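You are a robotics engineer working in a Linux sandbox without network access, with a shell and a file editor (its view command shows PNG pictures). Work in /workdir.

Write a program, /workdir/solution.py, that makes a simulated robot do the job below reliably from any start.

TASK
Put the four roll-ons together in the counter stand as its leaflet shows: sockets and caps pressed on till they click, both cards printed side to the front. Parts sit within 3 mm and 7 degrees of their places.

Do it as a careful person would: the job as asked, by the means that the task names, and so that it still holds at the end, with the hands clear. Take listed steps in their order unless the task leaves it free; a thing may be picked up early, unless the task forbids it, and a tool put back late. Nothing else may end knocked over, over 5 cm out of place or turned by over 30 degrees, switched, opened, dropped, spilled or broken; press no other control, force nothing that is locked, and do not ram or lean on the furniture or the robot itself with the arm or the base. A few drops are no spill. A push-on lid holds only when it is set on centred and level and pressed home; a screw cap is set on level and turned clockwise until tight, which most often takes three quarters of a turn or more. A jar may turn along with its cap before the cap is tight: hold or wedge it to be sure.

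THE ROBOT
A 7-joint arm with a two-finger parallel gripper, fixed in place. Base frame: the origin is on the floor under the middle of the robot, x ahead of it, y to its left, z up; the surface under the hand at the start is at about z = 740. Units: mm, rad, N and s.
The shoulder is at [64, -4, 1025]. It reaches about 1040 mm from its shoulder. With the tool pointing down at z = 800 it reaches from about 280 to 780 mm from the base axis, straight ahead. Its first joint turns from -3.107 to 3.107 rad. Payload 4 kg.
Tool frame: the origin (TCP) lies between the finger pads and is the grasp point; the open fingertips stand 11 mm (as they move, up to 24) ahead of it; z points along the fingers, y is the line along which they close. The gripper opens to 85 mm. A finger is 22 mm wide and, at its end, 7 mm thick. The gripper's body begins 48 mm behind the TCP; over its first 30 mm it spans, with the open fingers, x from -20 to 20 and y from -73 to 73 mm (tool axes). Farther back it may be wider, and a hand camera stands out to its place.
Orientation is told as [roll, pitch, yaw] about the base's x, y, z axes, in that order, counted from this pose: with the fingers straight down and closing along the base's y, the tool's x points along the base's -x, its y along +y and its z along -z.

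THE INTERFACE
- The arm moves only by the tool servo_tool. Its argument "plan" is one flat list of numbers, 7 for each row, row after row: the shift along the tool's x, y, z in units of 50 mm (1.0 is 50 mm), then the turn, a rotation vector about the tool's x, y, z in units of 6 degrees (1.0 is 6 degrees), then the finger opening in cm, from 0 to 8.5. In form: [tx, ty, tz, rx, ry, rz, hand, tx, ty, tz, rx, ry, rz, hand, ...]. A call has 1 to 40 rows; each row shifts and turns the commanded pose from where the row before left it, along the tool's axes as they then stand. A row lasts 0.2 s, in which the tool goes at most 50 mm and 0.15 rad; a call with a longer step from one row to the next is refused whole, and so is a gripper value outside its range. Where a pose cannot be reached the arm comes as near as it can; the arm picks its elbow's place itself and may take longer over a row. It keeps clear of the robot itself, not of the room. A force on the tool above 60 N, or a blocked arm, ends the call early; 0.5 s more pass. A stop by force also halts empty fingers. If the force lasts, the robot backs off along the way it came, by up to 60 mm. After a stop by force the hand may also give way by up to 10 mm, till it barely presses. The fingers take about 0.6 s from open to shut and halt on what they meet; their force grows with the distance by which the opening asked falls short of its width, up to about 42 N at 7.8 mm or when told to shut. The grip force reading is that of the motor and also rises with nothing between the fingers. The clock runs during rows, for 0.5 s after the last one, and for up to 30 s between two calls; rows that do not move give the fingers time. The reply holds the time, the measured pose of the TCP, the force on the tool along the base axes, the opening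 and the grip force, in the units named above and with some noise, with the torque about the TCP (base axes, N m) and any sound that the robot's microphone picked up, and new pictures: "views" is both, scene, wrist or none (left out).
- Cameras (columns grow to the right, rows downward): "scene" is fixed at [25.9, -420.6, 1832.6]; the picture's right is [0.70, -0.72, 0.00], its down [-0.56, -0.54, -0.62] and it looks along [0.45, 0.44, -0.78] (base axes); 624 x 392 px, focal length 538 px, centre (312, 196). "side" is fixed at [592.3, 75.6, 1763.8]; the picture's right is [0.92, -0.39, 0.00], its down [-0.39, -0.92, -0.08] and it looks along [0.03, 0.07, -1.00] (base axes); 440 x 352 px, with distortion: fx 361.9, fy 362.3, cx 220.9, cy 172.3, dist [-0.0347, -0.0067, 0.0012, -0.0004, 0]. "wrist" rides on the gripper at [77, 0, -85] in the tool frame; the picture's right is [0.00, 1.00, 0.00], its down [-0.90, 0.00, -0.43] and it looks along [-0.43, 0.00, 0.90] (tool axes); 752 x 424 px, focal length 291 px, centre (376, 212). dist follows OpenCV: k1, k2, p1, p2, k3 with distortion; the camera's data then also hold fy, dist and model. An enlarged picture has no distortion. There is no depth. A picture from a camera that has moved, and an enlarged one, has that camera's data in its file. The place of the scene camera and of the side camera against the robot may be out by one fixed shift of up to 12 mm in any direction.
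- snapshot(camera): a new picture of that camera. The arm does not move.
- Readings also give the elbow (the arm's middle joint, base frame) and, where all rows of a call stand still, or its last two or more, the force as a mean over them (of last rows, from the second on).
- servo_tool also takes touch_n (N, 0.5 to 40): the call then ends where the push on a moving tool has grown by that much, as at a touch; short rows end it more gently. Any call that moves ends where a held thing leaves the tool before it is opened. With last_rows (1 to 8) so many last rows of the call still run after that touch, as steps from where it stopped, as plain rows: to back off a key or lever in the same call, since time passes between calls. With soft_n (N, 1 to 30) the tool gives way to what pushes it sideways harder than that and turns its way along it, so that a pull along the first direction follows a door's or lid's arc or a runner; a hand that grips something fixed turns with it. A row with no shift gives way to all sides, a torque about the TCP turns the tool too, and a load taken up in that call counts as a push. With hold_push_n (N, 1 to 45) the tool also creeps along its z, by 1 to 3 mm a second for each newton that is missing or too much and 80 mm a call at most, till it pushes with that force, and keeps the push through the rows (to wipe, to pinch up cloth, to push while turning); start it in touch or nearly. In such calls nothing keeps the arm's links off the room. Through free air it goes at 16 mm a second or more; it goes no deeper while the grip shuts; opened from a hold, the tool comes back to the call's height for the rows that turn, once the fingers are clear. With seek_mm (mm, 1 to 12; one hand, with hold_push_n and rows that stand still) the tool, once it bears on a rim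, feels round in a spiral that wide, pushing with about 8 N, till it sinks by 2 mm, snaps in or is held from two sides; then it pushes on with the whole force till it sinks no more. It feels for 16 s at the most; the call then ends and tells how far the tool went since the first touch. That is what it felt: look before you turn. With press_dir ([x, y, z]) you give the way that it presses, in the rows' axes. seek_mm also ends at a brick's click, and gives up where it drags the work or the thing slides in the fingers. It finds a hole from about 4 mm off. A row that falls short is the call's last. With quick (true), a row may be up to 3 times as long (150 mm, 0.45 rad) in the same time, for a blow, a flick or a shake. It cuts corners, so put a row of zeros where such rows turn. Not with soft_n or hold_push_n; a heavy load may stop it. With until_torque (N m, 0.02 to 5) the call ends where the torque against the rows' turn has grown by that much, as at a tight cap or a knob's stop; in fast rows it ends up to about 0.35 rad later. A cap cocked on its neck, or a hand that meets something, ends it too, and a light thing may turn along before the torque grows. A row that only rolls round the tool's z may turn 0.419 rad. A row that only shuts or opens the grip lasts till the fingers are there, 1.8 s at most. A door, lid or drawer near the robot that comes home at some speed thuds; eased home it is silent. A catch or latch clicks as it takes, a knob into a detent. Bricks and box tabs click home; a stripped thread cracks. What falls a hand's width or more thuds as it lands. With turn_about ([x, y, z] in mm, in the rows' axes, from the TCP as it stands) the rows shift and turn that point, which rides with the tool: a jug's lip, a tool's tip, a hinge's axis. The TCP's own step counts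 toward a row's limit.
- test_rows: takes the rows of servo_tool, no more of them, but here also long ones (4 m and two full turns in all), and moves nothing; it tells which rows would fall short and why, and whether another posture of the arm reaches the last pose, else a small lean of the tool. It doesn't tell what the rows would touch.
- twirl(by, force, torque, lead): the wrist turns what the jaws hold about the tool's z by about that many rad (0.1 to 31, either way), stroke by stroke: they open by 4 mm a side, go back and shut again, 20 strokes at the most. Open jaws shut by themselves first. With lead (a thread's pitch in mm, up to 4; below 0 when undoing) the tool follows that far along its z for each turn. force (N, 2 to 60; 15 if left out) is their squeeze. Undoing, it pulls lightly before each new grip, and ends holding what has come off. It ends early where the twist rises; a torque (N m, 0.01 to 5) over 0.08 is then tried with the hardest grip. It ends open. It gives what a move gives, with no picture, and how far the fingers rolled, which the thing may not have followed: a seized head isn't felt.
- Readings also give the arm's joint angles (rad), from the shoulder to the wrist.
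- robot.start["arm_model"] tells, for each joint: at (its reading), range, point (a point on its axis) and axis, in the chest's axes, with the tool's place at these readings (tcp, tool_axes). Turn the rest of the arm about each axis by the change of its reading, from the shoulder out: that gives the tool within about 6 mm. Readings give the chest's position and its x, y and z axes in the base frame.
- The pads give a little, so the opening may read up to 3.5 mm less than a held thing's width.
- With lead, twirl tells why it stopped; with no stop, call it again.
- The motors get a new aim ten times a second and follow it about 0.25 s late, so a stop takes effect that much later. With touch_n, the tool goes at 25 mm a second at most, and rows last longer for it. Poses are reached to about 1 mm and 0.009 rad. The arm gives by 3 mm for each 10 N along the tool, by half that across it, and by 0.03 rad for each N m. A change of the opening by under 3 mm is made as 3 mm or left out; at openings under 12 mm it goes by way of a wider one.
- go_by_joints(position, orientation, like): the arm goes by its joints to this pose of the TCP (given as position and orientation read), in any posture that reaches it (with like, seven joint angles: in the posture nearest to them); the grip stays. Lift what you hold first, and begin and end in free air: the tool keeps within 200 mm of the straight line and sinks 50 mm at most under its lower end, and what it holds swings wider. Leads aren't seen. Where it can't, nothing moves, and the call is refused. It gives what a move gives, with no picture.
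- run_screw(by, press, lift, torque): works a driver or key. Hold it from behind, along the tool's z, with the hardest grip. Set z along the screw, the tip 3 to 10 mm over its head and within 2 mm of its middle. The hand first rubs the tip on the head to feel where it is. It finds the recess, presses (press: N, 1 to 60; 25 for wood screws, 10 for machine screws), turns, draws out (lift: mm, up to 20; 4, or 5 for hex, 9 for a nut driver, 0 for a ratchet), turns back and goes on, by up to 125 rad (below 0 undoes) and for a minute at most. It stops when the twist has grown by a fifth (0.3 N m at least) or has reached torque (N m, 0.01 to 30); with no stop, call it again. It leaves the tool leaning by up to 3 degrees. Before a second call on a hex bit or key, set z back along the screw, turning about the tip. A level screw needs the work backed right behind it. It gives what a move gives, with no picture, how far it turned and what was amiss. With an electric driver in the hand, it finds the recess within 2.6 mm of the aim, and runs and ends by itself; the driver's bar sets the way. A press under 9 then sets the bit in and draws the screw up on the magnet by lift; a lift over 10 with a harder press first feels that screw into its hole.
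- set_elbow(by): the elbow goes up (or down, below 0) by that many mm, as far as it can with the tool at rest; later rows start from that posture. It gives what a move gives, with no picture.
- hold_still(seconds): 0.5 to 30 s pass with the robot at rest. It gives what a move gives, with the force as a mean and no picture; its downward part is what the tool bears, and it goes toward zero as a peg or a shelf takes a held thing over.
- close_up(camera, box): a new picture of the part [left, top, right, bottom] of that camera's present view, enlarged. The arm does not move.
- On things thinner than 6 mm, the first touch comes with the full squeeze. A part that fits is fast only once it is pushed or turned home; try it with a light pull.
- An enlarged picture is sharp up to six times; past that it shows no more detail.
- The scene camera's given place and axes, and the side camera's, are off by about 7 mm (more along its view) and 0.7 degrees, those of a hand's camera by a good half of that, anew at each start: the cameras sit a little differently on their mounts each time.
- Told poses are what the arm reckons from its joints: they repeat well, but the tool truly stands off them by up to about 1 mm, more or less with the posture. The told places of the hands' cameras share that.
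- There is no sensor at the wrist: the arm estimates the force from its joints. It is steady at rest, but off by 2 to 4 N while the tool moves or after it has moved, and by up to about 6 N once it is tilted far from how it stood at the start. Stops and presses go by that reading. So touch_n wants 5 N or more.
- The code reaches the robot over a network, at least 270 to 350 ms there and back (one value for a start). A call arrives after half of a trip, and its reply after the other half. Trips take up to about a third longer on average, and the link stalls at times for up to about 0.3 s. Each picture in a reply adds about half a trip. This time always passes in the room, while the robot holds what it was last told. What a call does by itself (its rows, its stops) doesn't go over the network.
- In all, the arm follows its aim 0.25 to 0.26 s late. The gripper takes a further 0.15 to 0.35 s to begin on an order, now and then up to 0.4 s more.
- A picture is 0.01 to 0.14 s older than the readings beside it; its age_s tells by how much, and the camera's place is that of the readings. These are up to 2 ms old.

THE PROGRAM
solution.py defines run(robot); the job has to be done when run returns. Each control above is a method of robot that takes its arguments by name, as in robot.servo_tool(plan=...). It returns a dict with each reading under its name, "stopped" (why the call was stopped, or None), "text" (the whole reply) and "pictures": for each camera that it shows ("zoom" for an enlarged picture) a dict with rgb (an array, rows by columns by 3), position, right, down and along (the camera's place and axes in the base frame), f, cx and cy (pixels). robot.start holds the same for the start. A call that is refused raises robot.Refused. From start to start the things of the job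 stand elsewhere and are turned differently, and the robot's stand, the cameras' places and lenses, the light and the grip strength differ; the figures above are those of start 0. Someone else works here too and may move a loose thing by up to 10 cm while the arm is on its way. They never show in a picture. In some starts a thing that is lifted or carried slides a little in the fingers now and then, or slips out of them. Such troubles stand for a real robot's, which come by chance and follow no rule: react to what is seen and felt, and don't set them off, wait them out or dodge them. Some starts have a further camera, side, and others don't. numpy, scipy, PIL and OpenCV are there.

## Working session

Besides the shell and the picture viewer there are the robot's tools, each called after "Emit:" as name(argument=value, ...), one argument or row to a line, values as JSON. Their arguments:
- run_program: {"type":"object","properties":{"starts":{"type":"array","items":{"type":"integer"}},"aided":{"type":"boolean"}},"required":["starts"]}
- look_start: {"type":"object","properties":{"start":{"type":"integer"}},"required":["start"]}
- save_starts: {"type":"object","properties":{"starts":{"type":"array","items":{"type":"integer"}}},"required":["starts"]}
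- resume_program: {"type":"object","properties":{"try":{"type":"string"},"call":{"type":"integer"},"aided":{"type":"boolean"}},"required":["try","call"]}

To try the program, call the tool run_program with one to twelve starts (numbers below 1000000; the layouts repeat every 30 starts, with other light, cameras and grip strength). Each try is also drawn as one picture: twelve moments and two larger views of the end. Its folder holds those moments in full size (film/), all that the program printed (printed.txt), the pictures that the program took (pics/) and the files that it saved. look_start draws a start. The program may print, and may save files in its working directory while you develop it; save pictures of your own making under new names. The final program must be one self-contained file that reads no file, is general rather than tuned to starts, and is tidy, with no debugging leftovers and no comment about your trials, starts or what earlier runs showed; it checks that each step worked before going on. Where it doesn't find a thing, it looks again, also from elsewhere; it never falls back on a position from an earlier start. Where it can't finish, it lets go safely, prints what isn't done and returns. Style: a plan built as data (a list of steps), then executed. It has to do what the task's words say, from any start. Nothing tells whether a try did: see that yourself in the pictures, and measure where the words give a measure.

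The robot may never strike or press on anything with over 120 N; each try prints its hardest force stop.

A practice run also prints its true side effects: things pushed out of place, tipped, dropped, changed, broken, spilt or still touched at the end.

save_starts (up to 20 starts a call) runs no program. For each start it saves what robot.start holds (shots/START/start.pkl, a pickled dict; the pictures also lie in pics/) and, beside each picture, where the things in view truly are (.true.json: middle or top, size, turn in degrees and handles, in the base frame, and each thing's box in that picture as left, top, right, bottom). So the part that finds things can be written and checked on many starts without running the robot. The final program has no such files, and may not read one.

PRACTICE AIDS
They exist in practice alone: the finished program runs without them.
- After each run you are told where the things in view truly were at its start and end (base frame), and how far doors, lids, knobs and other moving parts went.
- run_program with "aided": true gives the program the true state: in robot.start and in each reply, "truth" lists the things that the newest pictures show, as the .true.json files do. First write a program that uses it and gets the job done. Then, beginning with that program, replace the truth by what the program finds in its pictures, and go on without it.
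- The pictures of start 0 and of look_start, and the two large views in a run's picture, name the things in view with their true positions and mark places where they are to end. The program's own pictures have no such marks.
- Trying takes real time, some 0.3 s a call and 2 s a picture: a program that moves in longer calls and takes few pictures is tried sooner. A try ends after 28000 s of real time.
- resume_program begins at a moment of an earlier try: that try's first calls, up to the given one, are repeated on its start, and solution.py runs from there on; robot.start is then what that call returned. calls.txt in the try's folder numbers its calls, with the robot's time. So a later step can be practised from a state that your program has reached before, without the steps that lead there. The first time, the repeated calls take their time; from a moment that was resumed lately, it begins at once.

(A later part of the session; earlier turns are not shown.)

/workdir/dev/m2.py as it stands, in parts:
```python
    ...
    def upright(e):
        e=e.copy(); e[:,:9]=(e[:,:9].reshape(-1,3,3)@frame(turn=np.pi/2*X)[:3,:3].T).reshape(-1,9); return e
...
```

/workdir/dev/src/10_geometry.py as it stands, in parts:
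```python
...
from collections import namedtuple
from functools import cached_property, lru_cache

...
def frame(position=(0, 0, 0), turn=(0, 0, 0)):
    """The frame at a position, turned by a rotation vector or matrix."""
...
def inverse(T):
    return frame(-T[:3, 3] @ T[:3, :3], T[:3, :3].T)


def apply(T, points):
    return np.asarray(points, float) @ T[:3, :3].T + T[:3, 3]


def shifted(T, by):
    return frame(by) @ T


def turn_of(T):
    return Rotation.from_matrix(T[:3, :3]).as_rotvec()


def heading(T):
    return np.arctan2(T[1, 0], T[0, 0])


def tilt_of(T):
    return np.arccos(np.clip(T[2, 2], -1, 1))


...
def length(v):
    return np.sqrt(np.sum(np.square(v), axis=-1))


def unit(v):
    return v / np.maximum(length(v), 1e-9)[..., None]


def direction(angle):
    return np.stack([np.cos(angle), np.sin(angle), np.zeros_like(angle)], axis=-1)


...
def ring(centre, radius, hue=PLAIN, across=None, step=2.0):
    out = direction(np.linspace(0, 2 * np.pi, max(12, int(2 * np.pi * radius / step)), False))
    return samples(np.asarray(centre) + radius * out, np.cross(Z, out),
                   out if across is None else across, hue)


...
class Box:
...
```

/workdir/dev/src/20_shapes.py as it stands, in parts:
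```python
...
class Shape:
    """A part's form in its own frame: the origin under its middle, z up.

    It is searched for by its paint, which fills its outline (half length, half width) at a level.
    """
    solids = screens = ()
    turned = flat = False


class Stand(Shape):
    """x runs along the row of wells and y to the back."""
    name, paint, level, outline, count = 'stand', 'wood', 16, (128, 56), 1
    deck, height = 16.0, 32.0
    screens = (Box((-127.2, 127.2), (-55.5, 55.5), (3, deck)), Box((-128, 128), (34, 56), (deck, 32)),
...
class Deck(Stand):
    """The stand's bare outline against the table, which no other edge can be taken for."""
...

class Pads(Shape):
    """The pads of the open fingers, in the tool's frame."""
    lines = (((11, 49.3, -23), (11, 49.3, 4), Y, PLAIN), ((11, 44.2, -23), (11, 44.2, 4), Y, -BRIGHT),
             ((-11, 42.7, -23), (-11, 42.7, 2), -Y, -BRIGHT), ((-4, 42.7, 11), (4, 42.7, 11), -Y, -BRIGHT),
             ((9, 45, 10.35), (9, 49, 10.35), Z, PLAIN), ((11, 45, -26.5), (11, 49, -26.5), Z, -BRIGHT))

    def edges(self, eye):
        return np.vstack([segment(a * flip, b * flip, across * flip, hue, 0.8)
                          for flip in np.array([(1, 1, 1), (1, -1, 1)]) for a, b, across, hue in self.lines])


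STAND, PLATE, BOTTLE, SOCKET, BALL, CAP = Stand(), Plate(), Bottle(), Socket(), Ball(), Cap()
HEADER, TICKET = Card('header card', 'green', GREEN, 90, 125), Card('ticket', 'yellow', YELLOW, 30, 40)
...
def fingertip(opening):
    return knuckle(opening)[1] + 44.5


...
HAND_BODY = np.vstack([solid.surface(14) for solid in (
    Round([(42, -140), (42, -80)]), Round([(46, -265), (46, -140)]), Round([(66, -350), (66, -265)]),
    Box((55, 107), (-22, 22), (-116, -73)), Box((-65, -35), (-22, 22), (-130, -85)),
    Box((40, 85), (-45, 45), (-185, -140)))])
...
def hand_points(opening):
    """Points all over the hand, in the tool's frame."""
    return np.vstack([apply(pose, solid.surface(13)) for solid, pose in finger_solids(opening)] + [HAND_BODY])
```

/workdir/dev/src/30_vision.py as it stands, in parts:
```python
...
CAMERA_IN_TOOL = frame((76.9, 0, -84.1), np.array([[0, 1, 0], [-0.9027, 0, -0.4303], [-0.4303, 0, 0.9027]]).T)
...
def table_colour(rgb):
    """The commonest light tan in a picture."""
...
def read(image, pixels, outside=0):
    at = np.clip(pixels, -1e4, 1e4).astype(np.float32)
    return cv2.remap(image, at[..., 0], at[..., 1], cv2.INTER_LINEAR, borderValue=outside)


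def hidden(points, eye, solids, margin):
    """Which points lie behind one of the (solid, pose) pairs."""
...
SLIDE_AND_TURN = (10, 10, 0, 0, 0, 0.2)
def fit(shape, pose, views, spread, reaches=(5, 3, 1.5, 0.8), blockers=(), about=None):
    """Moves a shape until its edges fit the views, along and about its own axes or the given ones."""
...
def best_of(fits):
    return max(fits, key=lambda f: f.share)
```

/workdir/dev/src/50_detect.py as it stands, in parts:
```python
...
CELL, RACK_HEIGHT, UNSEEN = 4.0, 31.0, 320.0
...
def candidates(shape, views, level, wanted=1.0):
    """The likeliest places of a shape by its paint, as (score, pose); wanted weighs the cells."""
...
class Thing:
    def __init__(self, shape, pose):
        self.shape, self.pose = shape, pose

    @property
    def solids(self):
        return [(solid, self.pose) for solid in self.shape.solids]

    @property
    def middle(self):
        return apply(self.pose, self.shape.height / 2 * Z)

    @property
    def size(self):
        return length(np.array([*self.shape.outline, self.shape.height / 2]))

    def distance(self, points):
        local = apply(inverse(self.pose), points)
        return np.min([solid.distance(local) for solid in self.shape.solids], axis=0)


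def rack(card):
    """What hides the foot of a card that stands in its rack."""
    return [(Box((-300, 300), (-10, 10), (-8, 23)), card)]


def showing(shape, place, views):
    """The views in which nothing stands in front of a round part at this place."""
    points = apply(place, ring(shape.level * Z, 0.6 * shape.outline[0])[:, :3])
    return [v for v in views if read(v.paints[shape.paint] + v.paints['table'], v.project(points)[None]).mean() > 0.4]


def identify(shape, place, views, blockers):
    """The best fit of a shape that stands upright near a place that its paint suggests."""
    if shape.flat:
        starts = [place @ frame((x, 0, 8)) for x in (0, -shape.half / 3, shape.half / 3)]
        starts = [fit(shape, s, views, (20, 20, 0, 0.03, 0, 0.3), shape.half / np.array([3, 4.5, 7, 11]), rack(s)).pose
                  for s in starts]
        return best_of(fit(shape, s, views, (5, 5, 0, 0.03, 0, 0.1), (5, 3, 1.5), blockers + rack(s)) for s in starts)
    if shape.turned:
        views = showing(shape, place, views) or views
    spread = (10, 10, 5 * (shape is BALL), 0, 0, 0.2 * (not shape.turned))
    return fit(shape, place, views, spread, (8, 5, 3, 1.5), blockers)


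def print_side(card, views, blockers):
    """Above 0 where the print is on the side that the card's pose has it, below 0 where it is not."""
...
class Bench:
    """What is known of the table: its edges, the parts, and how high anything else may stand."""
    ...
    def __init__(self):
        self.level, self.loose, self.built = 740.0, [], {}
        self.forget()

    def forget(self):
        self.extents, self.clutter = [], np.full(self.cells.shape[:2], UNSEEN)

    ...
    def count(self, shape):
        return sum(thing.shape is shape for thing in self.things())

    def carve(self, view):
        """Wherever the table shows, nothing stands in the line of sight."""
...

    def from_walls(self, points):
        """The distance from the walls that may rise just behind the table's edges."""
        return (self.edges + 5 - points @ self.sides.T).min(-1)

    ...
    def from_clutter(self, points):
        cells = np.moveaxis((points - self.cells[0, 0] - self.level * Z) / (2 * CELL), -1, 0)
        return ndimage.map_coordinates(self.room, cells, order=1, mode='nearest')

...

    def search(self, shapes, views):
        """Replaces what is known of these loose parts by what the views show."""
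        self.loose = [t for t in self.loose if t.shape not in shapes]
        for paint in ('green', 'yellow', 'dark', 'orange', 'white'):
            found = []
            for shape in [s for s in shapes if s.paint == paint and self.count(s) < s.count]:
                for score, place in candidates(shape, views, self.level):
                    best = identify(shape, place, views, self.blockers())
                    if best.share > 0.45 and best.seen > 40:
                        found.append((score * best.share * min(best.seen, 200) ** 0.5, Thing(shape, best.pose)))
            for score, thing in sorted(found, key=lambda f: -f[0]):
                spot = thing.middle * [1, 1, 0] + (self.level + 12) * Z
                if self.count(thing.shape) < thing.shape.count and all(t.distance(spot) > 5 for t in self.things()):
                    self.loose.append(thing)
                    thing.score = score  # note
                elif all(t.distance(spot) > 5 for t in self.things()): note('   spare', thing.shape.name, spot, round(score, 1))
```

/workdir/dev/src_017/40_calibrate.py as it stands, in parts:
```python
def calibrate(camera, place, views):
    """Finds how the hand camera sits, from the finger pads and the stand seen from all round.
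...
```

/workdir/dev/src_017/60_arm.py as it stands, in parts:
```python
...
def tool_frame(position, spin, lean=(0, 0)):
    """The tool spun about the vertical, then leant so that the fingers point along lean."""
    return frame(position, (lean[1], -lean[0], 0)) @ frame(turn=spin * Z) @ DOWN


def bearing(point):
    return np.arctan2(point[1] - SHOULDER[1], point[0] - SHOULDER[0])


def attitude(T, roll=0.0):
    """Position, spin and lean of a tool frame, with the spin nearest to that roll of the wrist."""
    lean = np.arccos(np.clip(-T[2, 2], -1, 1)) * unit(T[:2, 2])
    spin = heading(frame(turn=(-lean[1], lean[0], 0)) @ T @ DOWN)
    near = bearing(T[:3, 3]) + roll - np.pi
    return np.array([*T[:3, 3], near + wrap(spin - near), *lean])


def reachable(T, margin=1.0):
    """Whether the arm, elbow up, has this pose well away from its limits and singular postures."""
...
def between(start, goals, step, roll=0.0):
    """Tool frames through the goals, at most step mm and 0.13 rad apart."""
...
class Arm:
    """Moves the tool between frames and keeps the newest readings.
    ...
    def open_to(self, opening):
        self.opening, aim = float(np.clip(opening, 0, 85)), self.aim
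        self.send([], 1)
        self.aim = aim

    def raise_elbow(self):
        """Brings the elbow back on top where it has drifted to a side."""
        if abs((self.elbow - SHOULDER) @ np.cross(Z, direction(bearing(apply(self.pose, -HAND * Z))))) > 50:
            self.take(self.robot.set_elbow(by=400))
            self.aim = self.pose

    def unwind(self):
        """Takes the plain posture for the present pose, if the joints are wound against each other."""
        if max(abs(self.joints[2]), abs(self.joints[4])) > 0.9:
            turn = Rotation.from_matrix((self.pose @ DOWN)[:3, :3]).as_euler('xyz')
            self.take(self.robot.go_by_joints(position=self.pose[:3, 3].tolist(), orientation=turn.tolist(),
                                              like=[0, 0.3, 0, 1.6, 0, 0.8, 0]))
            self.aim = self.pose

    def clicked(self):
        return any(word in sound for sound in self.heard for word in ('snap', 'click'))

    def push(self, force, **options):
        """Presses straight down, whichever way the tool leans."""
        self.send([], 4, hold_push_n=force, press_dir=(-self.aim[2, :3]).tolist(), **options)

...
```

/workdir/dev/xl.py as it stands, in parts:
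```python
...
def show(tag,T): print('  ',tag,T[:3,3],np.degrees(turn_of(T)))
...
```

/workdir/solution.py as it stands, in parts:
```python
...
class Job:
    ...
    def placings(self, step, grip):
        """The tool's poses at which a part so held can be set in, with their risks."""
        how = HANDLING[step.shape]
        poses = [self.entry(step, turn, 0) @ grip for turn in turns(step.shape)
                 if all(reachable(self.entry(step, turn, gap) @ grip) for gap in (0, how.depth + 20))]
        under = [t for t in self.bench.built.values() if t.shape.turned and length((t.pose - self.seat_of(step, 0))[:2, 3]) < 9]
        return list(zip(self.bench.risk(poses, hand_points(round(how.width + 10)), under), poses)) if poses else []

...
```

```bash
cd /workdir/dev; python3 - <<'E'
p='/workdir/dev/src/20_shapes.py'; s=open(p).read()
s=s.replace('''class Pads(Shape):''','''class Racked(Shape):
    """A card whose foot is hidden in the card rack."""
    screens = (Box((-300, 300), (-10, 10), (-8, 23)),)

    def __init__(self, card):
        self.edges = card.edges


class Pads(Shape):''')
open(p,'w').write(s)
p='/workdir/dev/src/50_detect.py'; s=open(p).read()
a=s.index("def rack(card):"); b=s.index("def showing(")
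s=s[:a]+s[b:]
a=s.index("    if shape.flat:\n        starts"); b=s.index("    if shape.turned:\n        views = showing")
s=s[:a]+'''    if shape.flat:
        starts = [fit(Racked(shape), place @ frame((x, 0, 8)), views, (20, 20, 0, 0.03, 0, 0.3),
                      shape.half / np.array([3, 4.5, 7, 11])).pose for x in (0, -shape.half / 3, shape.half / 3)]
        return best_of(fit(Racked(shape), s, views, (5, 5, 0, 0.03, 0, 0.1), (5, 3, 1.5), blockers) for s in starts)
'''+s[b:]
open(p,'w').write(s)
E
cat > src/65_plan.py <<'E'
# ---------------------------------------------------------------- the plan

# width: between the pads; pinch: height of the grip on the part; lowest: height of the fingertips.
Hold = namedtuple('Hold', 'width pinch lowest')

# holds: the best first; depth: how far it goes into its seat; slack: how far above home it may seem to rest;
# press: the forces tried in turn until it clicks; lean: its tilt to the front as it goes in.
Handling = namedtuple('Handling', 'holds depth slack press lean', defaults=((), 0.0))
HANDLING = {
    PLATE: Handling([Hold(16, 11, 3.5)], depth=12, slack=3),
    BOTTLE: Handling([Hold(37, 38, 22), Hold(30, 60, 53.5)], depth=16, slack=3),
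    SOCKET: Handling([Hold(30.5, 14, 7)], depth=8, slack=3, press=(28, 34, 40)),
    BALL: Handling([Hold(25, 12.5, 6.5)], depth=14, slack=11),
    CAP: Handling([Hold(36.5, 24, 9)], depth=28, slack=3.5, press=(20, 28, 36)),
    HEADER: Handling([Hold(3, 113, 99)], depth=16, slack=9),
    TICKET: Handling([Hold(3, 35, 30)], depth=10, slack=5.5, lean=0.17),
}

# The part goes to the place 'at' in the frame of the part named by 'on'.
Step = namedtuple('Step', 'name shape on at')


def make_plan():
    """The leaflet's steps in their order; each row is filled from its middle outward."""
    wells = (1, 2, 0, 3)
    plan = [Step('plate', PLATE, 'stand', (0, 0, STAND.deck))]
    plan += [Step(f'bottle {n + 1}', BOTTLE, 'plate', (PLATE.wells[n], 0, 0)) for n in wells]
    plan += [Step(f'socket {n + 1}', SOCKET, f'bottle {n + 1}', (0, 0, 56)) for n in wells]
    plan += [Step(f'ball {n + 1}', BALL, f'socket {n + 1}', (0, 0, 6.5)) for n in wells]
    plan += [Step(f'cap {n + 1}', CAP, f'socket {n + 1}', (0, 0, -4)) for n in wells]
    plan += [Step('header card', HEADER, 'stand', (0, 45, STAND.deck))]
    plan += [Step('ticket', TICKET, 'stand', (0, -46, STAND.deck))]
    return plan


# ---------------------------------------------------------------- grips and routes

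class Grip(namedtuple('Grip', 'cost pose width opening rise tip')):
    """A way to hold a part.

    pose: the tool in the part's frame; opening: of the fingers as they come; rise: how far
    they back off to be clear of it; tip: by how much a card is tipped about its foot as they shut.
    """

    def on(self, thing):
        return thing.pose @ frame(turn=self.tip * X) @ self.pose


def pinching(width, height, spin, pitch, aside, inside):
    """The tool with its fingertips that far past a point on the part's axis."""
    return tool_frame(height * Z, spin) @ frame(turn=pitch * Y) @ frame((aside, 0, inside - fingertip(width)))


def degrees(last, step):
    return np.radians(np.arange(-last, last + 1, step))


def turns(shape):
    """The turns about its own z that leave a part looking the same."""
    return np.radians(np.arange(0, 360, 15) if shape.turned else (0, 180) if shape is PLATE else (0,))


@lru_cache(None)
def mounting_grips(shape):
    """The grips that leave a part's foot free for its seat. The plate is taken by the web between two wells."""
    spins = (0, np.pi) if shape.flat else turns(shape) + np.pi / 2 * (shape is PLATE)
    pitches = degrees(60, 15)[4:] if shape.flat else degrees(60, 10) if shape.turned else degrees(15, 15)
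    grips = []
    for (rank, hold), spin, pitch in itertools.product(enumerate(HANDLING[shape].holds), spins, pitches):
        aside = 7 * np.sin(pitch)
        inside = (hold.pinch - hold.lowest - (11 - abs(aside)) * abs(np.sin(pitch))) / np.cos(pitch)
        pose = pinching(hold.width, hold.pinch, spin, pitch, aside + 25 * (shape is HEADER and pitch == 0), inside)
        if inside > 2 and Thing(shape, np.eye(4)).distance(apply(pose, HAND_BODY)).min() > 5:
            for tip in degrees(20 * shape.flat, 4):
                opening = hold.width + (28 if shape is PLATE else 16) + 2 * shape.height * abs(np.sin(tip))
                grips.append(Grip((pitch / 0.26) ** 2 + (tip / 0.1) ** 2 + 6 * rank, pose, hold.width, round(opening),
                                  max(shape.height - hold.lowest + 12, 32), tip))
    return [grip for grip in grips if grip.opening < 76]


def turning_grips(thing):
    """The grips across a round part that lies or stands on its head."""
    width, height = HANDLING[thing.shape].holds[0].width, thing.shape.height
    for spin, pitch in itertools.product(turns(thing.shape), degrees(180, 7.5)):
        _, slope, down = (thing.pose @ pinching(width, 0, spin, pitch, 0, 0))[2, :3]
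        if down < -0.45 and abs(slope) < 0.6:
            for share, inside in itertools.product((0.4, 0.55, 0.7), (3, 7)):
                yield Grip(40 * slope ** 2 + 10 * abs(share - 0.55) + (7 - inside) / 2,
                           pinching(width, share * height, spin, pitch, 0, inside), width, round(width + 16), 50, 0)


def raised(pose, by):
    return shifted(pose, by * Z)


def above(tool, by):
    """The tool moved as nearly upward as the faces of its pads allow."""
    return shifted(tool, by * unit(Z - tool[2, 1] * tool[:3, 1]))


def routes(start, goal, middle):
    """Ways from start to goal: higher or lower, and more or less drawn toward the table's middle."""
    for rise, pull in itertools.product((0, 25, 50, 90, 140, 200), (0, 60, 130)):
        z = max(start[2, 3], goal[2, 3]) + rise
        ends = [above(pose, z - pose[2, 3]) for pose in (start, goal)]
        inner = [shifted(pose, pull * unit((middle - pose[:3, 3]) * [1, 1, 0])) for pose in ends]
        yield [pose for pose in (ends[0], *inner, ends[1]) if reachable(pose)] + [goal], rise / 50 + pull / 100


def vantages(target):
    """Poses of the tool from which its camera looks at a point, as (the camera's place, pose)."""
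    out = direction(bearing(target))
    for height, back, aside in itertools.product((230, 330), (0, 120, -90, 230), (-150, 150, 0, -75, 75)):
        eye = target - back * out + aside * np.cross(Z, out) + height * Z
        tools = [tool_frame((0, 0, 0), bearing(target) - np.pi, (lean + np.arctan2(back, height)) * out)
                 for lean in (0.36, 0.2, 0.05)]
        poses = [shifted(tool, eye - apply(tool, CAMERA_IN_TOOL[:3, 3])) for tool in tools]
        yield from [(eye, pose) for pose in poses if reachable(pose)][:1]
E
cat > src/70_job.py <<'E'
# ---------------------------------------------------------------- doing the job

HOME = tool_frame((550, 40, 1060), -np.pi, (0.36, 0))
ATTEMPTS = 5


class Trouble(Exception):
    """Something did not go as planned."""


class Job:
    def __init__(self, robot):
        self.arm, self.bench = Arm(robot), Bench()
        self.held = self.grip = self.origin = None
        self.fallen, self.flaws = {}, []

    # -------- getting about

    def travel(self, goal):
        """Takes the hand, with what it holds, to the goal by the safest short route."""
        arm, points = self.arm, hand_points(round(self.grip.width if self.held else self.arm.opening))
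        if self.held:
            points = np.vstack([points, apply(self.in_hand, self.held.shape.surface)])
        best = None
        for route, effort in routes(arm.aim, goal, self.bench.middle):
            if best is None or effort < best[0]:
                poses = between(arm.aim, route, 30, arm.roll)
                cost = effort + self.bench.risk(poses, points).sum() + 50 * sum(not reachable(p, 0.5) for p in poses)
                best = (cost, route) if best is None or cost < best[0] else best
        note('travel', round(best[0], 1), len(best[1]), goal[:3, 3], np.degrees(attitude(goal)[3:]))
        if not arm.move(*best[1], step=22 if self.held else 45):
            raise Trouble(f'the hand did not get where it was sent ({arm.stopped})')
        arm.raise_elbow()

    def go_home(self):
        arm = self.arm
        arm.raise_elbow()
        arm.move(raised(arm.aim, max(0, 1000 - arm.aim[2, 3])), HOME)
        arm.open_to(85)
        arm.raise_elbow()
        arm.unwind()

    # -------- looking

    def look(self):
        view = self.arm.view()
        self.bench.carve(view)
        return view

    def look_round(self, target, radius):
        """Enlarged pictures of a spot from up to three sides."""
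        bench, views = self.bench, []
        spots = [(unit(eye - target), bench.openness(target, eye), pose) for eye, pose in vantages(target)
                 if bench.risk([pose], hand_points(85))[0] < 3]
        if not spots:
            raise Trouble('no room to look at a part')
        self.arm.open_to(85)
        for _ in range(min(3, len(spots))):
            taken = [unit(view.pose[:3, 3] - target) for view in views]
            self.travel(max(spots, key=lambda s: s[1] * min([0.6] + [length(s[0] - way) for way in taken]))[2])
            views.append(self.arm.view(target, radius))
        return views

    def survey(self, attempt):
        """Pictures of the whole table; each attempt takes them from other places."""
        arm, bench = self.arm, self.bench
        self.go_home()
        views = [arm.view()]
        arm.camera.table_colour = table_colour(views[0].rgb) if not bench.built else arm.camera.table_colour
        bench.carve(views[0])
        shift = 45 * np.sin(2.0 * attempt)
        for x, z, lean, way in ((490, 1050, 0.15, 1), (660, 1050, 0.44, -1), (590, 1000, 0.8, 1)):
            right, left = max(100 - bench.edges[2], -300), bench.edges[0] - 100 - abs(shift) / 2
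            for y in (np.linspace(right, left, 4) + shift * np.array([1, 1, 1, 0]))[::way]:
                poses = [tool_frame((x - back, y, z - 15 * (attempt % 3)), -np.pi, (lean, 0)) for back in range(0, 200, 25)]
                for pose in [pose for pose in poses if reachable(pose)][:1]:
                    arm.move(pose)
                    arm.raise_elbow()
                    views.append(self.look())
        return views

    def prepare(self, attempt):
        """Finds the stand, calibrates the camera on it and finds the parts."""
        arm, bench = self.arm, self.bench
        bench.built.clear()
        views = self.survey(attempt)
        places = candidates(STAND, views, bench.level)
        if not places or places[0][0] < 0.7:
            raise Trouble('no stand in sight')
        stand = bench.built['stand'] = Thing(STAND, places[0][1])
        close = []
        for offset, spin, lean in (((0, 0, 160), -0.5, 0), ((-40, 0, 160), -1, 0.6), ((0, 0, 160), -1.5, 0)):
            self.travel(tool_frame(stand.pose[:3, 3] + offset, spin * np.pi, (lean, 0)))
            close += [arm.view(), arm.view(stand.middle, 110)]
        found = calibrate(arm.camera, stand.pose, close[::2] + close[1::2] + views)
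        if found.share < 0.75:
            raise Trouble('the stand does not look as expected')
        stand.pose, bench.level = found.pose, found.pose[2, 3]
        bench.take_stock(list(HANDLING), views + close[::2])

    def inspect_card(self, card):
        """Measures a card in its rack and tells its printed side."""
        views, blockers = self.look_round(card.middle, card.size + 25), self.bench.blockers(card)
        found = fit(Racked(card.shape), card.pose, views, (6, 6, 3, 0.05, 0.01, 0.05), (8, 5, 3, 1.5, 0.8), blockers)
        note('card', round(found.share, 2), found.seen, (inverse(card.pose) @ found.pose)[:3, 3], found.pose[:3, 3], np.degrees(turn_of(found.pose)))
        side = print_side(Thing(card.shape, found.pose), views, blockers)
        if found.share < 0.55 or side == 0:
            raise Trouble(f'the {card.shape.name} is not where it was')
        card.pose = found.pose @ frame(turn=np.pi * Z * (side < 0))
        self.look()

    def check_stand(self):
        """Follows the stand, and all that is built on it, to where the hand's camera sees it."""
        bench, stand = self.bench, self.bench.built['stand']
        blockers = bench.blockers(stand) + Thing(self.held.shape, self.arm.pose @ self.in_hand).solids
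        found = fit(STAND, stand.pose, [self.arm.view()], (2, 2, 0, 0, 0, 0.01), (4, 2, 1, 0.6), blockers)
        note('stand', round(found.share, 2), found.seen, (inverse(stand.pose) @ found.pose)[:2, 3])
        if found.share < 0.35:
            raise Trouble('the stand is not where it was')
        bench.move_stand(found.pose)

    # -------- taking a part

    def choose(self, things, grips, placings):
        """The part, the grip on it and the part's goal that leave the hand most room.

        placings(grip) lists the poses in which the tool could let go, with their costs.
        """
        known, best = {}, (1000,)
        for grip, thing in itertools.product(sorted(grips, key=lambda g: g.cost), things):
            poses = [grip.on(thing), above(grip.on(thing), grip.rise)] if grip.cost < best[0] else []
            if poses and all(map(reachable, poses)):
                cost = grip.cost + self.bench.risk(poses, hand_points(grip.opening), [thing]).max()
                kind = tuple(np.round(grip.pose[2] if thing.shape.turned else grip.pose, 3).flat)
                if cost < best[0] and kind not in known:
                    known[kind] = placings(grip)
                for risk, goal in known[kind] if cost < best[0] else []:
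                    total = cost + risk + 0.3 * abs(attitude(goal)[3] - attitude(poses[0])[3])
                    if total < best[0]:
                        best = (total, thing, grip, goal @ inverse(grip.pose))
        if len(best) == 1:
            raise Trouble('no such part can be reached')
        note('choose', round(best[0], 1), best[1].pose[:3, 3], np.degrees(attitude(best[2].on(best[1]))[3:]), best[2].width, round(np.degrees(best[2].tip)))
        return best[1:]

    def holding(self):
        return self.held is not None and abs(self.arm.width - self.grip.width) < min(4, self.grip.width / 2)

    def check_grip(self):
        """Measures how the held part sits in the fingers."""
        arm, shape = self.arm, self.held.shape
        if not self.holding():
            raise Trouble(f'the {shape.name} is not in the fingers')
        view = arm.view(Thing(shape, arm.pose @ self.in_hand).middle, self.held.size + 10)
        found = fit(shape, view.tool @ inverse(self.grip.pose), [view], (3, 1, 3, 0.01, 0.06, 0.01),
                    (8, 5, 3, 1.5, 0.8, 0.5), about=view.tool @ frame(15 * Z))
        note('grip', round(found.share, 2), found.seen, (inverse(view.tool) @ found.pose @ self.grip.pose)[:3, 3], np.degrees(turn_of(inverse(view.tool) @ found.pose @ self.grip.pose)))
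        if found.share > 0.45:
            self.in_hand = inverse(view.tool) @ found.pose

    def take(self, thing, grip):
        """Looks at the part from just above, grips it and lifts it."""
        arm, bench, shape = self.arm, self.bench, thing.shape
        arm.open_to(grip.opening)
        self.travel(above(grip.on(thing), grip.rise))
        views = [self.look(), arm.view(thing.middle, thing.size + 10)]
        spread = (0.5 if shape.flat else 6, 6, 4 * (shape is BALL), 0.05 * shape.flat, 0,
                  0.05 * (not shape.turned or tilt_of(thing.pose) > 0.3))
        bench.loose.remove(thing)
        found = fit(Racked(shape) if shape.flat else shape, thing.pose, views, spread, blockers=bench.blockers(),
                    about=frame(thing.pose[:3, 3], heading(thing.pose) * Z))
        note('found', round(found.share, 2), found.seen, (inverse(thing.pose) @ found.pose)[:3, 3])
        if found.share < 0.55:
            raise Trouble(f'the {shape.name} is not where it was')
        thing.pose = found.pose
        goal = grip.on(thing)
        arm.move(above(goal, grip.rise - 7), goal, step=5, touch_n=8)
        if length((arm.pose - goal)[:3, 3]) > 2.5:
            arm.move(above(goal, grip.rise))
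            raise Trouble(f'the fingers met something beside the {shape.name}')
        for opening in range(grip.opening - 16, 8, -8) if grip.tip else ():
            arm.open_to(opening)
        arm.open_to(0)
        self.held, self.grip = thing, grip._replace(pose=grip.pose @ inverse(goal) @ arm.pose)
        self.in_hand = inverse(self.grip.pose)
        if not arm.move(above(goal, grip.rise), step=10):
            raise Trouble(f'the {shape.name} did not come up ({arm.stopped})')
        self.check_grip()

    def tool_for(self, pose):
        """Where the tool is when the held part has this pose."""
        return pose @ inverse(self.in_hand)

    def release(self, way):
        arm = self.arm
        arm.open_to(self.grip.width + (20 if self.held.shape is PLATE else 10))
        self.held = None
        arm.move(shifted(arm.aim, self.grip.rise * way), step=10)

    # -------- setting a part in

    def seat_of(self, step, turn=0):
        return self.bench.built[step.on].pose @ frame(step.at, turn * Z)

    def entry(self, step, turn, gap):
        """The part's pose on its way in, gap mm from home."""
        how = HANDLING[step.shape]
        return self.seat_of(step, turn) @ frame(how.depth * Z / 2, how.lean * X) @ frame((gap - how.depth / 2) * Z)

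    def gap(self, step):
        return (inverse(self.entry(step, 0, 0)) @ self.arm.pose @ self.in_hand)[2, 3]

    def seatings(self, step, grip):
        """The tool's poses at which a part so held can be set in, with their risks."""
        poses = [self.entry(step, turn, 0) @ grip.pose for turn in turns(step.shape)
                 if all(reachable(self.entry(step, turn, gap) @ grip.pose) for gap in (0, HANDLING[step.shape].depth + 20))]
        under = [t for t in self.bench.things() if t.shape.turned and length((t.pose - self.seat_of(step))[:2, 3]) < 9]
        return list(zip(self.bench.risk(poses, hand_points(round(grip.width + 10)), under), poses)) if poses else []

    def insert(self, step, turn):
        """Lowers the held part into its seat, trying a little aside where it meets an edge."""
        arm, how = self.arm, HANDLING[step.shape]
        self.travel(self.tool_for(self.entry(step, turn, how.depth + 20)))
        self.check_stand()
        asides = (np.outer([3, -3, 6, -6, 9, -9], X) if step.shape.flat
                  else 1.6 * direction(np.radians([0, 180, 90, 270, 45, 225, 135, 315])))
        for aside in [0 * X, 0 * X, *asides]:
            self.check_grip()
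            start, end = (self.tool_for(self.entry(step, turn, gap) @ frame(aside)) for gap in (how.depth + 5, -4))
            arm.move(start, step=10)
            arm.move(end, step=3, touch_n=6)
            note('gap', round(self.gap(step), 1), (inverse(self.entry(step, turn, 0)) @ arm.pose @ self.in_hand)[:2, 3])
            if self.gap(step) < how.slack and self.holding():
                return
            arm.move(start, step=10)
        raise Trouble(f'the {step.shape.name} does not go in')

    def press(self, step):
        """Presses the held part home, harder and harder until it clicks."""
        for force in HANDLING[step.shape].press:
            if not self.arm.clicked():
                self.arm.push(force)
                note('press', force, self.arm.heard, round(self.gap(step), 1))
        if not self.arm.clicked():
            raise Trouble(f'the {step.shape.name} does not click')

    def check_seated(self, step, turn=0):
        """Measures the part in its seat and enters it as built."""
        shape, seat = step.shape, self.seat_of(step, turn)
        thing = Thing(shape, seat)
        self.bench.built.pop(step.name, None)
        starts = [seat @ frame(turn=a * X) for a in ((0, 5 / shape.height, -5 / shape.height) if shape.flat else (0,))]
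        spread = (1.5, 0.5 if shape.flat else 1.5, 1.5, 0.1 * shape.flat, 0, 0.01 * (not shape.turned))
        blockers = [s for t in self.bench.things() if t.distance(thing.middle) > 4 for s in t.solids]
        for look in (lambda *spot: [self.arm.view(*spot)], self.look_round):
            self.bench.built[step.name] = thing
            views = look(thing.middle, thing.size + 10)
            found = best_of(fit(shape, start, views, spread, (3, 1.5, 0.8, 0.5), blockers) for start in starts)
            off = (inverse(seat) @ found.pose)[:3, 3]
            note('seated', round(found.share, 2), found.seen, off, np.degrees(turn_of(inverse(seat) @ found.pose)))
            if found.share > (0.25 if shape is BALL else 0.4) and length(off) < 3.5:
                thing.pose = found.pose if shape.flat else seat @ frame(off * [1, 1, 0])
                return
        del self.bench.built[step.name]
        self.fallen[shape] = thing.middle
        raise Trouble(f'the {shape.name} is not in its seat')

    def fence(self, step, y, z, opening):
        """The tool's pose with the fingertips on both sides of a card, y and z from its top's place."""
        lean = frame(turn=1.35 * HANDLING[step.shape].lean * X) @ frame(turn=self.grip.pose[:3, :3])
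        return self.seat_of(step) @ frame((0, y, step.shape.height + z)) @ lean @ frame(-fingertip(opening) * Z)

    def stand_up(self, step):
        """Guides a card upright between loose fingers, so that it stands free in its slot."""
        arm, shape = self.arm, step.shape
        middle, top = 3.2 * HANDLING[shape].lean, -HANDLING[shape].lean
        for attempt in range(12):
            if attempt:
                arm.open_to(16)
                self.travel(self.fence(step, top, 20, 16))
                arm.move(self.fence(step, top, 8, 16), self.fence(step, top, -4, 16), step=4, touch_n=6)
                arm.open_to(0)
            arm.open_to(6)
            self.held = None
            y = middle - np.sign(top) * (0.7, 0.7, 1.2, 0.2)[attempt % 4]
            arm.move(self.fence(step, y, -4, 6), step=1, rest=5)
            arm.move(self.fence(step, y, 3, 6), step=1, rest=0)
            arm.move(self.fence(step, y, 20, 6), step=10, rest=4)
            self.check_seated(step)
            top = apply(inverse(self.seat_of(step)) @ self.bench.built[step.name].pose, shape.height * Z)[1]
            note('top', round(top, 1), round(y, 1))
            if abs(top) < 2.2:
                return
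        self.flaws.append(f'the {shape.name} leans in its slot')

    def fetch(self, step):
        """Takes a part for the step; returns the turn that it is to have in its seat."""
        bench = self.bench
        things = [t for t in bench.loose if t.shape is step.shape]
        for card in things if step.shape.flat else ():
            self.inspect_card(card)
        in_the_way = [t for t in things if bench.built['stand'].distance(t.middle) < t.shape.height]
        thing, grip, goal = self.choose(in_the_way or things, mounting_grips(step.shape), partial(self.seatings, step))
        self.take(thing, grip)
        return heading(inverse(self.entry(step, 0, 0)) @ goal)

    def mount(self, step, attempt):
        """Does one step of the plan."""
        if attempt:
            self.recover(step.shape, attempt)
        turn = 0 if self.held else self.fetch(step)
        self.arm.heard.clear()
        self.insert(step, turn)
        if HANDLING[step.shape].press:
            self.press(step)
        if step.shape.flat:
            self.stand_up(step)
        else:
            self.release(Z)
            self.check_seated(step, turn)

    # -------- getting over troubles

    def set_down(self, pose):
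        """Lowers the held part until it stands on what is under it, and lets go."""
        self.travel(self.tool_for(raised(pose, 30)))
        self.check_grip()
        self.arm.move(self.tool_for(raised(pose, 8)), self.tool_for(raised(pose, -6)), step=4, touch_n=6)
        self.release(Z)

    def restings(self, thing, grip):
        """The tool's poses at which a part so held can be put down: upright, or else lying handily."""
        shape, poses, costs = thing.shape, [], []
        tilts = [(a, (a / 0.17) ** 2) for a in degrees(20, 10)] + [(a, 40) for a in np.radians([-90, -80, 80, 90])]
        for spot, spin, (tilt, cost) in itertools.product(self.spots, degrees(180, 30)[1:], tilts):
            pose = frame(turn=spin * Z) @ frame(turn=tilt * grip.pose[:3, 1])
            foot = apply(pose, shape.height / 2 * Z) * [1, 1, 0] + apply(pose, shape.surface)[:, 2].min() * Z
            tool = shifted(pose, spot - foot) @ grip.pose
            if tool[2, 2] < -0.45 and reachable(tool) and reachable(raised(tool, grip.rise)):
                poses.append(tool)
                costs.append(cost + 10 * abs(pose[:3, 2] @ direction(bearing(spot))))
        return list(zip(costs + self.bench.risk(poses, hand_points(grip.opening), [thing]), poses)) if poses else []

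    def turn_over(self, thing):
        """Stands a fallen part up, or at least lays it so that it can be; returns where it then is."""
        self.spots = self.bench.free_spots(thing)
        _, grip, goal = self.choose([thing], turning_grips(thing), partial(self.restings, thing))
        self.take(thing, grip)
        thing.pose = goal
        self.set_down(goal)
        return thing.middle

    def retrieve(self, shape, views):
        """Looks for a part that has gone astray and leaves it upright."""
        bench = self.bench
        for point in bench.strays(shape, views, self.fallen.get(shape)):
            for _ in range(4):
                thing = bench.examine(shape, point, self.look_round(point, 65 if shape.turned else 150))
                if thing is None:
                    break
                bench.loose.append(thing)
                if not shape.turned or tilt_of(thing.pose) < 0.3:
                    return
                self.fallen[shape] = point = self.turn_over(thing)

    def free_hand(self):
        """Gets the hand clear, and puts back what it holds unless that is a card."""
        arm = self.arm
        if self.held:
            arm.open_to(0)
            if not self.holding():
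                self.fallen[self.held.shape], self.held = arm.pose[:3, 3], None
        arm.move(above(arm.aim, 45), step=10)
        if self.held and not self.held.shape.flat:
            self.fallen[self.held.shape] = self.held.middle
            self.set_down(self.held.pose)
        self.travel(HOME)

    def recover(self, shape, attempt):
        """Finds out anew where everything is."""
        bench = self.bench
        self.free_hand()
        views = [self.arm.view()] if self.held else self.survey(attempt)
        bench.follow_stand(views)
        if not self.held:
            bench.take_stock([s for s in HANDLING if s not in self.fallen], views)
            if bench.count(shape) < shape.count:
                self.retrieve(shape, views)

    def withdraw(self):
        """Lets go of whatever is still held and takes the hand away."""
        for _ in range(2):
            with suppress(Trouble):
                self.free_hand()
                if self.held:
                    self.set_down(frame(self.bench.free_spots(self.held)[0], heading(self.held.pose) * Z))
                    self.travel(HOME)
                return


def persist(name, action):
    """Runs action(attempt) until it gets through; tells whether it did."""
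    for attempt in range(ATTEMPTS):
        note('====', name, attempt)
        try:
            action(attempt)
            return True
        except Trouble as trouble:
            note('TROUBLE', trouble)
            print(f'{name}: {trouble}')
    return False


def run(robot):
    job, plan = Job(robot), make_plan()
    if persist('looking round', job.prepare):
        while plan and persist(plan[0].name, partial(job.mount, plan[0])):
            plan.pop(0)
    job.withdraw()
    undone = job.flaws + [step.name for step in plan]
    print('Not done: ' + ', '.join(undone) if undone else 'All steps are done.')
E
python3 - <<'E'
p='/workdir/dev/src/10_geometry.py'; s=open(p).read()
s=s.replace("from functools import cached_property, lru_cache","from contextlib import suppress\nfrom functools import cached_property, lru_cache, partial")
open(p,'w').write(s)
p='/workdir/dev/src/20_shapes.py'; s=open(p).read()
s=s.replace('''    turned = flat = False

''','''    turned = flat = False

    @cached_property
    def surface(self):
        return np.vstack([solid.surface(10) for solid in self.solids])

''',1)
open(p,'w').write(s)
p='/workdir/dev/src/50_detect.py'; s=open(p).read()
s=s.replace('''        self.level, self.loose, self.built = 740.0, [], {}
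        self.forget()

    def forget(self):
''','''        self.level, self.loose, self.built = 740.0, [], {}
''')
s=s.replace('''    def from_walls(self''','''    @property
    def middle(self):
        return np.array([480, (self.edges[0] - 400) / 2, self.level])

    def from_walls(self''')
s=s.replace('''    def search(self, shapes, views):''','''    def openness(self, target, eye):
        """1 where nothing stands between a spot and the eye, less otherwise."""
        line = np.linspace(target + 45 * unit(eye - target), eye, 30)
        others = [solid for t in self.things() if t.distance(target) > 5 for solid in t.solids]
        blocked = self.from_clutter(line).min() < 0 or hidden(target[None], eye, others, 5)[0]
        return 0.2 if blocked else 1

    def free_spots(self, *without):
        """The two handy places on the table that have most room round them."""
        spots = self.middle + np.mgrid[-100:161:20, -240:241:20, :1].reshape(3, -1).T
        around = spots[:, None] + ring(10 * Z, 40, step=20)[:, :3]
        room = np.min([self.from_clutter(around).min(1) + 40] + [t.distance(spots) for t in self.things(*without)], axis=0)
        first = spots[room.argmax()]
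        return first, spots[(room * (length(spots - first) > 80)).argmax()]

    def move_stand(self, pose):
        move = pose @ inverse(self.built['stand'].pose)
        for thing in self.built.values():
            thing.pose = move @ thing.pose

    def follow_stand(self, views):
        """Finds the stand again, with all that is built on it."""
        stand = self.built['stand']
        load = [(solid, inverse(stand.pose) @ t.pose) for t in self.built.values() if t is not stand for solid in t.shape.solids]
        places = [p @ frame(turn=a * Z) for _, p in candidates(STAND, views, self.level) for a in (0, np.pi)]
        starts = [stand.pose] + [fit(Deck(), p, views, SLIDE_AND_TURN, (16, 10, 6, 3)).pose for p in places]
        found = best_of(fit(STAND, s, views, SLIDE_AND_TURN, (3, 1.5, 0.8), [(solid, s @ T) for solid, T in load]) for s in starts)
        note('follow', round(found.share, 2), found.seen, (inverse(stand.pose) @ found.pose)[:2, 3])
        if found.share > 0.6:
            self.move_stand(found.pose)

    def take_stock(self, shapes, views):
        """Replaces what is known of the clutter and of these loose parts by what the views show."""
        self.search(shapes, views)
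        self.extents, self.clutter[:] = [], UNSEEN
        for view in views:
            self.carve(view)
        note('stock', len(self.loose), self.edges, sorted((t.shape.name[:2], *t.pose[:2, 3].round().astype(int).tolist()) for t in self.loose))

    def strays(self, shape, views, near):
        return []

    def search(self, shapes, views):''')
s=s.replace('''        """Replaces what is known of these loose parts by what the views show."""
''','''        """Finds the loose parts of these shapes that stand upright, the large and plain ones first."""
''')
open(p,'w').write(s)
E
cat > t16.py <<'E'
from core import *
import time
np.set_printoptions(precision=1)
SH={s.name:s for s in (STAND,*HANDLING)}
def mk(n):
    level,edges,clutter,th=pickle.load(open(f'/tmp/bench_{n}.pk','rb'))
    j=Job.__new__(Job); b=j.bench=Bench(); b.level,b.edges,b.clutter=level,edges,clutter
    for nm,p in th:
        if nm=='stand': b.built['stand']=Thing(STAND,p)
        else: b.loose.append(Thing(SH[nm],p))
    return j
def gaps(j,pose,pts,wo):
    p=apply(pose,pts); b=j.bench
    return dict(wall=round(b.from_walls(p).min(),1),clut=round(b.from_clutter(p).min(),1),**{t.shape.name[:2]:round(t.distance(p).min(),1) for t in b.things(*wo) if t.distance(p).min()<14})
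import core
core.note=lambda *a:None
def note(*a): pass
if __name__=='__main__':
  for n in sys.argv[1:]:
    j=mk(n); b=j.bench
    if n=='7': b.loose.append(Thing(BOTTLE,frame((934,275,740)))); b.clutter[length(b.cells[...,:2]-(934,275))<35]=0
    for st in make_plan():
        things=[t for t in b.loose if t.shape is st.shape]
        if st.shape.flat and things[0].pose[1,1]<0: things[0].pose=things[0].pose@frame(turn=np.pi*Z)
        t=time.time()
        try: th,g,goal=j.choose(things,mounting_grips(st.shape),partial(j.seatings,st))
        except Trouble as e: print(n,st.name,e); continue
        r=b.risk([g.on(th)],hand_points(g.opening),[th])[0]
        if r>8 or g.cost>8: print(n,st.name,round(time.time()-t,1),th.pose[:2,3],'cost',round(g.cost,1),round(r,1),g.width,round(np.degrees(g.tip)),np.degrees(attitude(g.on(th))[3:]),gaps(j,g.on(th),hand_points(g.opening),[th]))
        b.loose.remove(th); b.built[st.name]=Thing(st.shape,j.seat_of(st))
E
(python3 t13.py 017_start{1,4,7,9,10} 2>&1 | grep -v calibrate &  python3 t13.py 017_start12 016_start{2,6} 2>&1 | grep -v calibrate; wait); python3 t16.py 1 4 6 7 9 10 12 2
```

```text
   spare ball [1071. -336.  752.] 2.4
017_start12 19 12.0 {'pl': [8.9], 'bo': [9.8, 8.7, 8.6, 8.3], 'so': [9.8, 9.1, 8.9, 8.6], 'ba': [13.4, 12.9, 12.4, 12.2], 'ca': [11.2, 11.1, 10.5, 10.4], 'he': [6.4], 'ti': [11.6]}
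   wall at header 57.0755380626544 [388. 993. 808.]
   spare ball [1094.  349.  752.] 2.1
016_start2 19 13.4 {'pl': [8.4], 'bo': [9.8, 9.7, 9.3, 8.3], 'so': [10.5, 10.4, 10.0, 9.9], 'ba': [13.9, 13.4, 13.4, 13.1], 'ca': [10.5, 10.4, 10.0, 9.9], 'he': [6.1], 'ti': [11.7]}
   wall at header 65.10273919337891 [440. 995. 793.]
016_start6 19 12.4 {'pl': [9.1], 'bo': [8.3, 8.1, 6.9, 6.1], 'so': [8.4, 8.3, 8.1, 8.0], 'ba': [12.4, 12.4, 12.3, 11.6], 'ca': [11.4, 10.4, 10.3, 9.5], 'he': [7.4], 'ti': [9.7]}
   wall at header 46.19527474920869 [589. 997. 801.]
   spare ball [186. 409. 752.] 2.2
017_start1 19 13.0 {'pl': [9.0], 'bo': [9.8, 9.7, 8.7, 6.7], 'so': [9.4, 9.2, 9.1, 8.8], 'ba': [13.9, 12.9, 12.2, 8.0], 'ca': [11.2, 11.1, 11.0, 10.6], 'he': [7.2], 'ti': [11.3]}
   wall at header 55.21829668435544 [489. 995. 799.]
   spare ball [1060. -166.  753.] 2.4
017_start4 19 16.5 {'pl': [9.3], 'bo': [9.7, 9.5, 9.3, 9.1], 'so': [10.2, 10.2, 10.0, 9.5], 'ba': [13.1, 13.0, 12.9, 12.0], 'ca': [11.4, 11.2, 10.7, 10.3], 'he': [6.9], 'ti': [10.6]}
   wall at header 40.2409071851427 [488. 995. 802.]
017_start7 19 12.6 {'pl': [7.8], 'bo': [8.9, 8.7, 7.7, 4.0], 'so': [8.0, 7.6, 7.5, 7.1], 'ba': [12.6, 11.7, 11.5, 10.5], 'ca': [10.0, 9.5, 9.4, 9.4], 'he': [6.6], 'ti': [10.2]}
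   wall at header 62.68694087268847 [489. 994. 793.]
017_start9 19 12.6 {'pl': [8.1], 'bo': [8.8, 8.3, 7.0, 4.4], 'so': [8.8, 8.4, 8.2, 7.7], 'ba': [12.9, 12.1, 11.0, 8.7], 'ca': [12.4, 12.0, 11.6, 10.7], 'he': [6.9], 'ti': [11.3]}
   wall at header 87.75465201050326 [488. 985. 811.]
   spare ball [1068. -297.  752.] 2.6
017_start10 19 13.7 {'pl': [8.6], 'bo': [11.3, 11.1, 10.3, 5.3], 'so': [11.1, 10.8, 10.6, 10.1], 'ba': [13.4, 13.2, 12.8, 12.6], 'ca': [11.3, 10.8, 10.8, 10.2], 'he': [7.0], 'ti': [11.2]}
   wall at header 99.23606363646684 [437. 994. 806.]
4 header card no such part can be reached
7 bottle 4 0.3 [934. 275.] cost 17.3 20.1 30 0 [-195.    48.3  -12.9] {'wall': np.float64(45.8), 'clut': np.float64(-9.4), 'bo': np.float64(5.2)}
9 bottle 4 no such part can be reachedTraceback (most recent call last):
  File "/workdir/dev/t16.py", line 26, in <module>
    try: th,g,goal=j.choose(things,mounting_grips(st.shape),partial(j.seatings,st))
                   ~~~~~~~~^^^^^^^^^^^^^^^^^^^^^^^^^^^^^^^^^^^^^^^^^^^^^^^^^^^^^^^^
  File "/workdir/dev/src/70_job.py", line 136, in choose
    known[kind] = placings(grip)
                  ~~~~~~~~^^^^^^
  File "/workdir/dev/src/70_job.py", line 216, in seatings
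    if all(reachable(self.entry(step, turn, gap) @ grip.pose) for gap in (0, HANDLING[step.shape].depth + 20))]
       ~~~^^^^^^^^^^^^^^^^^^^^^^^^^^^^^^^^^^^^^^^^^^^^^^^^^^^^^^^^^^^^^^^^^^^^^^^^^^^^^^^^^^^^^^^^^^^^^^^^^^^^
  File "/workdir/dev/src/70_job.py", line 216, in <genexpr>
    if all(reachable(self.entry(step, turn, gap) @ grip.pose) for gap in (0, HANDLING[step.shape].depth + 20))]
                     ~~~~~~~~~~^^^^^^^^^^^^^^^^^
  File "/workdir/dev/src/70_job.py", line 208, in entry
    return self.seat_of(step, turn) @ frame(how.depth * Z / 2, how.lean * X) @ frame((gap - how.depth / 2) * Z)
           ~~~~~~~~~~~~^^^^^^^^^^^^
  File "/workdir/dev/src/70_job.py", line 203, in seat_of
    return self.bench.built[step.on].pose @ frame(step.at, turn * Z)
           ~~~~~~~~~~~~~~~~^^^^^^^^^
KeyError: 'bottle 4'
```

```bash
cd /workdir/dev; cat > t17.py <<'E'
from t16 import *
def show(n,shape,sel):
    j=mk(n); b=j.bench; th=[t for t in b.loose if t.shape is shape and sel(t)][0]; out=[]
    if shape.flat and th.pose[1,1]<0: th.pose=th.pose@frame(turn=np.pi*Z)
    print(n,th.pose[:3,3],np.degrees(turn_of(th.pose)),[ (t.pose[:3,3],np.degrees(turn_of(t.pose)),apply(t.pose,125*Z)) for t in b.loose if t.shape is HEADER])
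    for g in mounting_grips(shape):
        P=g.on(th); pts=hand_points(g.opening); gp=gaps(j,P,pts,[th]); gp.pop('clut')
        w=pts[b.from_walls(apply(P,pts)).argmin()]
        out.append((min(gp.values()),reachable(P),reachable(above(P,g.rise)),g.width,g.opening,round(np.degrees(g.tip)),np.degrees(attitude(P)[3:]),{k:float(v) for k,v in gp.items()},w))
    out.sort(key=lambda o:-o[0])
    for o in out[:8]: print('  ',*o)
show(4,HEADER,lambda t:1)
show(9,BOTTLE,lambda t:t.pose[1,3]>450)
show(10,BOTTLE,lambda t:t.pose[1,3]>400)
E
python3 t17.py
```

```text
4 [738.4 449.8 748.6] [-2.6  0.  -0.5] [(array([738.4, 449.8, 748.6]), array([-2.6,  0. , -0.5]), array([738.4, 455.4, 873.4]))]
   0.5 False False 3 71 12 [-180.5    0.1    9.4] {'wall': 0.5} [-14.  -68.9 -30.7]
   0.1 False False 3 71 12 [-0.5  0.1  9.4] {'wall': 0.1} [ 14.   68.9 -30.7]
   0.1 False False 3 71 12 [  0.8 -15.    9.3] {'wall': 0.1} [-14.   68.9 -30.7]
   -0.2 True False 3 71 12 [-181.7   15.1    9.1] {'wall': -0.2} [-14.  -68.9 -30.7]
   -0.8 False False 3 71 12 [  2.1 -30.1   8.8] {'wall': -0.8} [-14.   68.9 -30.7]
   -1.3 True True 3 71 12 [-183.    30.2    8.3] {'wall': -1.3} [-14.  -68.9 -30.7]
   -2.9 True True 3 71 12 [-184.4   45.2    7. ] {'wall': -2.9} [-14.  -68.9 -30.7]
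   -6.4 False False 3 54 8 [-180.5    0.     5.4] {'wall': -6.4} [-14.  -69.4 -82.7]
9 [657.  468.9 738.9] [0. 0. 0.] [(array([642.1, 402.5, 746.9]), array([-2.3, -0. ,  2.3]), array([642. , 407.6, 871.8]))]
   -0.2 True True 30 46 0 [-270.    0.   30.] {'wall': 10.8, 'he': -0.2} [-11.   23.   21.8]
   -0.6 True True 30 46 0 [-255.    -7.8   29. ] {'wall': 3.3, 'he': -0.6} [-11.  -30.5  21.8]
   -0.9 True True 30 46 0 [-285.     7.8   29. ] {'wall': 3.3, 'he': -0.9} [-11.   30.5  21.8]
   -1.1 False False 30 46 0 [-240.  -30.   52.] {'wall': -0.6, 'he': -1.1} [-11.  -30.5  21.8]
   -1.1 True True 30 46 0 [-90.   0.  60.] {'wall': 13.2, 'he': -1.1, 'bo': 2.0} [11.  23.  21.8]
   -1.1 False False 30 46 0 [-60. -30.  52.] {'wall': -0.6, 'he': -1.1} [11.  30.5 21.8]
   -1.2 True True 30 46 0 [-285.    10.4   38.6] {'wall': 3.9, 'he': -1.2, 'bo': 1.9} [-11.   30.5  21.8]
   -1.2 True True 30 46 0 [-270.    0.   40.] {'wall': 11.4, 'he': -1.2, 'bo': 1.9} [-11.   23.   21.8]
10 [594.1 413.5 740.4] [0. 0. 0.] [(array([615.3, 340.9, 748.4]), array([-2. , -0.1,  7.8]), array([614.7, 345.2, 873.3]))]
   1.3 True True 30 46 0 [-270.    0.   20.] {'wall': 1.3, 'he': 5.5} [-65. -22. -85.]
   -0.2 True True 30 46 0 [-270.    0.   30.] {'wall': 15.6, 'he': -0.2} [-11.   23.   21.8]
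   -0.2 True True 30 46 0 [-255.    -7.8   29. ] {'wall': 8.1, 'he': -0.2} [-11.  -30.5  21.8]
   -0.3 True True 30 46 0 [-285.     7.8   29. ] {'wall': 8.1, 'he': -0.3} [-11.   30.5  21.8]
   -0.4 True True 30 46 0 [-300.   15.   26.] {'wall': 2.1, 'he': -0.4} [-11.   30.5  21.8]
   -0.7 True True 30 46 0 [-240.  -15.   26.] {'wall': 2.1, 'he': -0.7} [-11.  -30.5  21.8]
   -1.0 False False 30 46 0 [-315.    35.4   35.4] {'wall': -1.0, 'he': -1.0, 'ti': 0.4} [-11.   30.5  21.8]
   -1.0 True True 30 46 0 [-255.   -10.4   38.6] {'wall': 8.7, 'he': -1.0} [-11.  -30.5  21.8]
```

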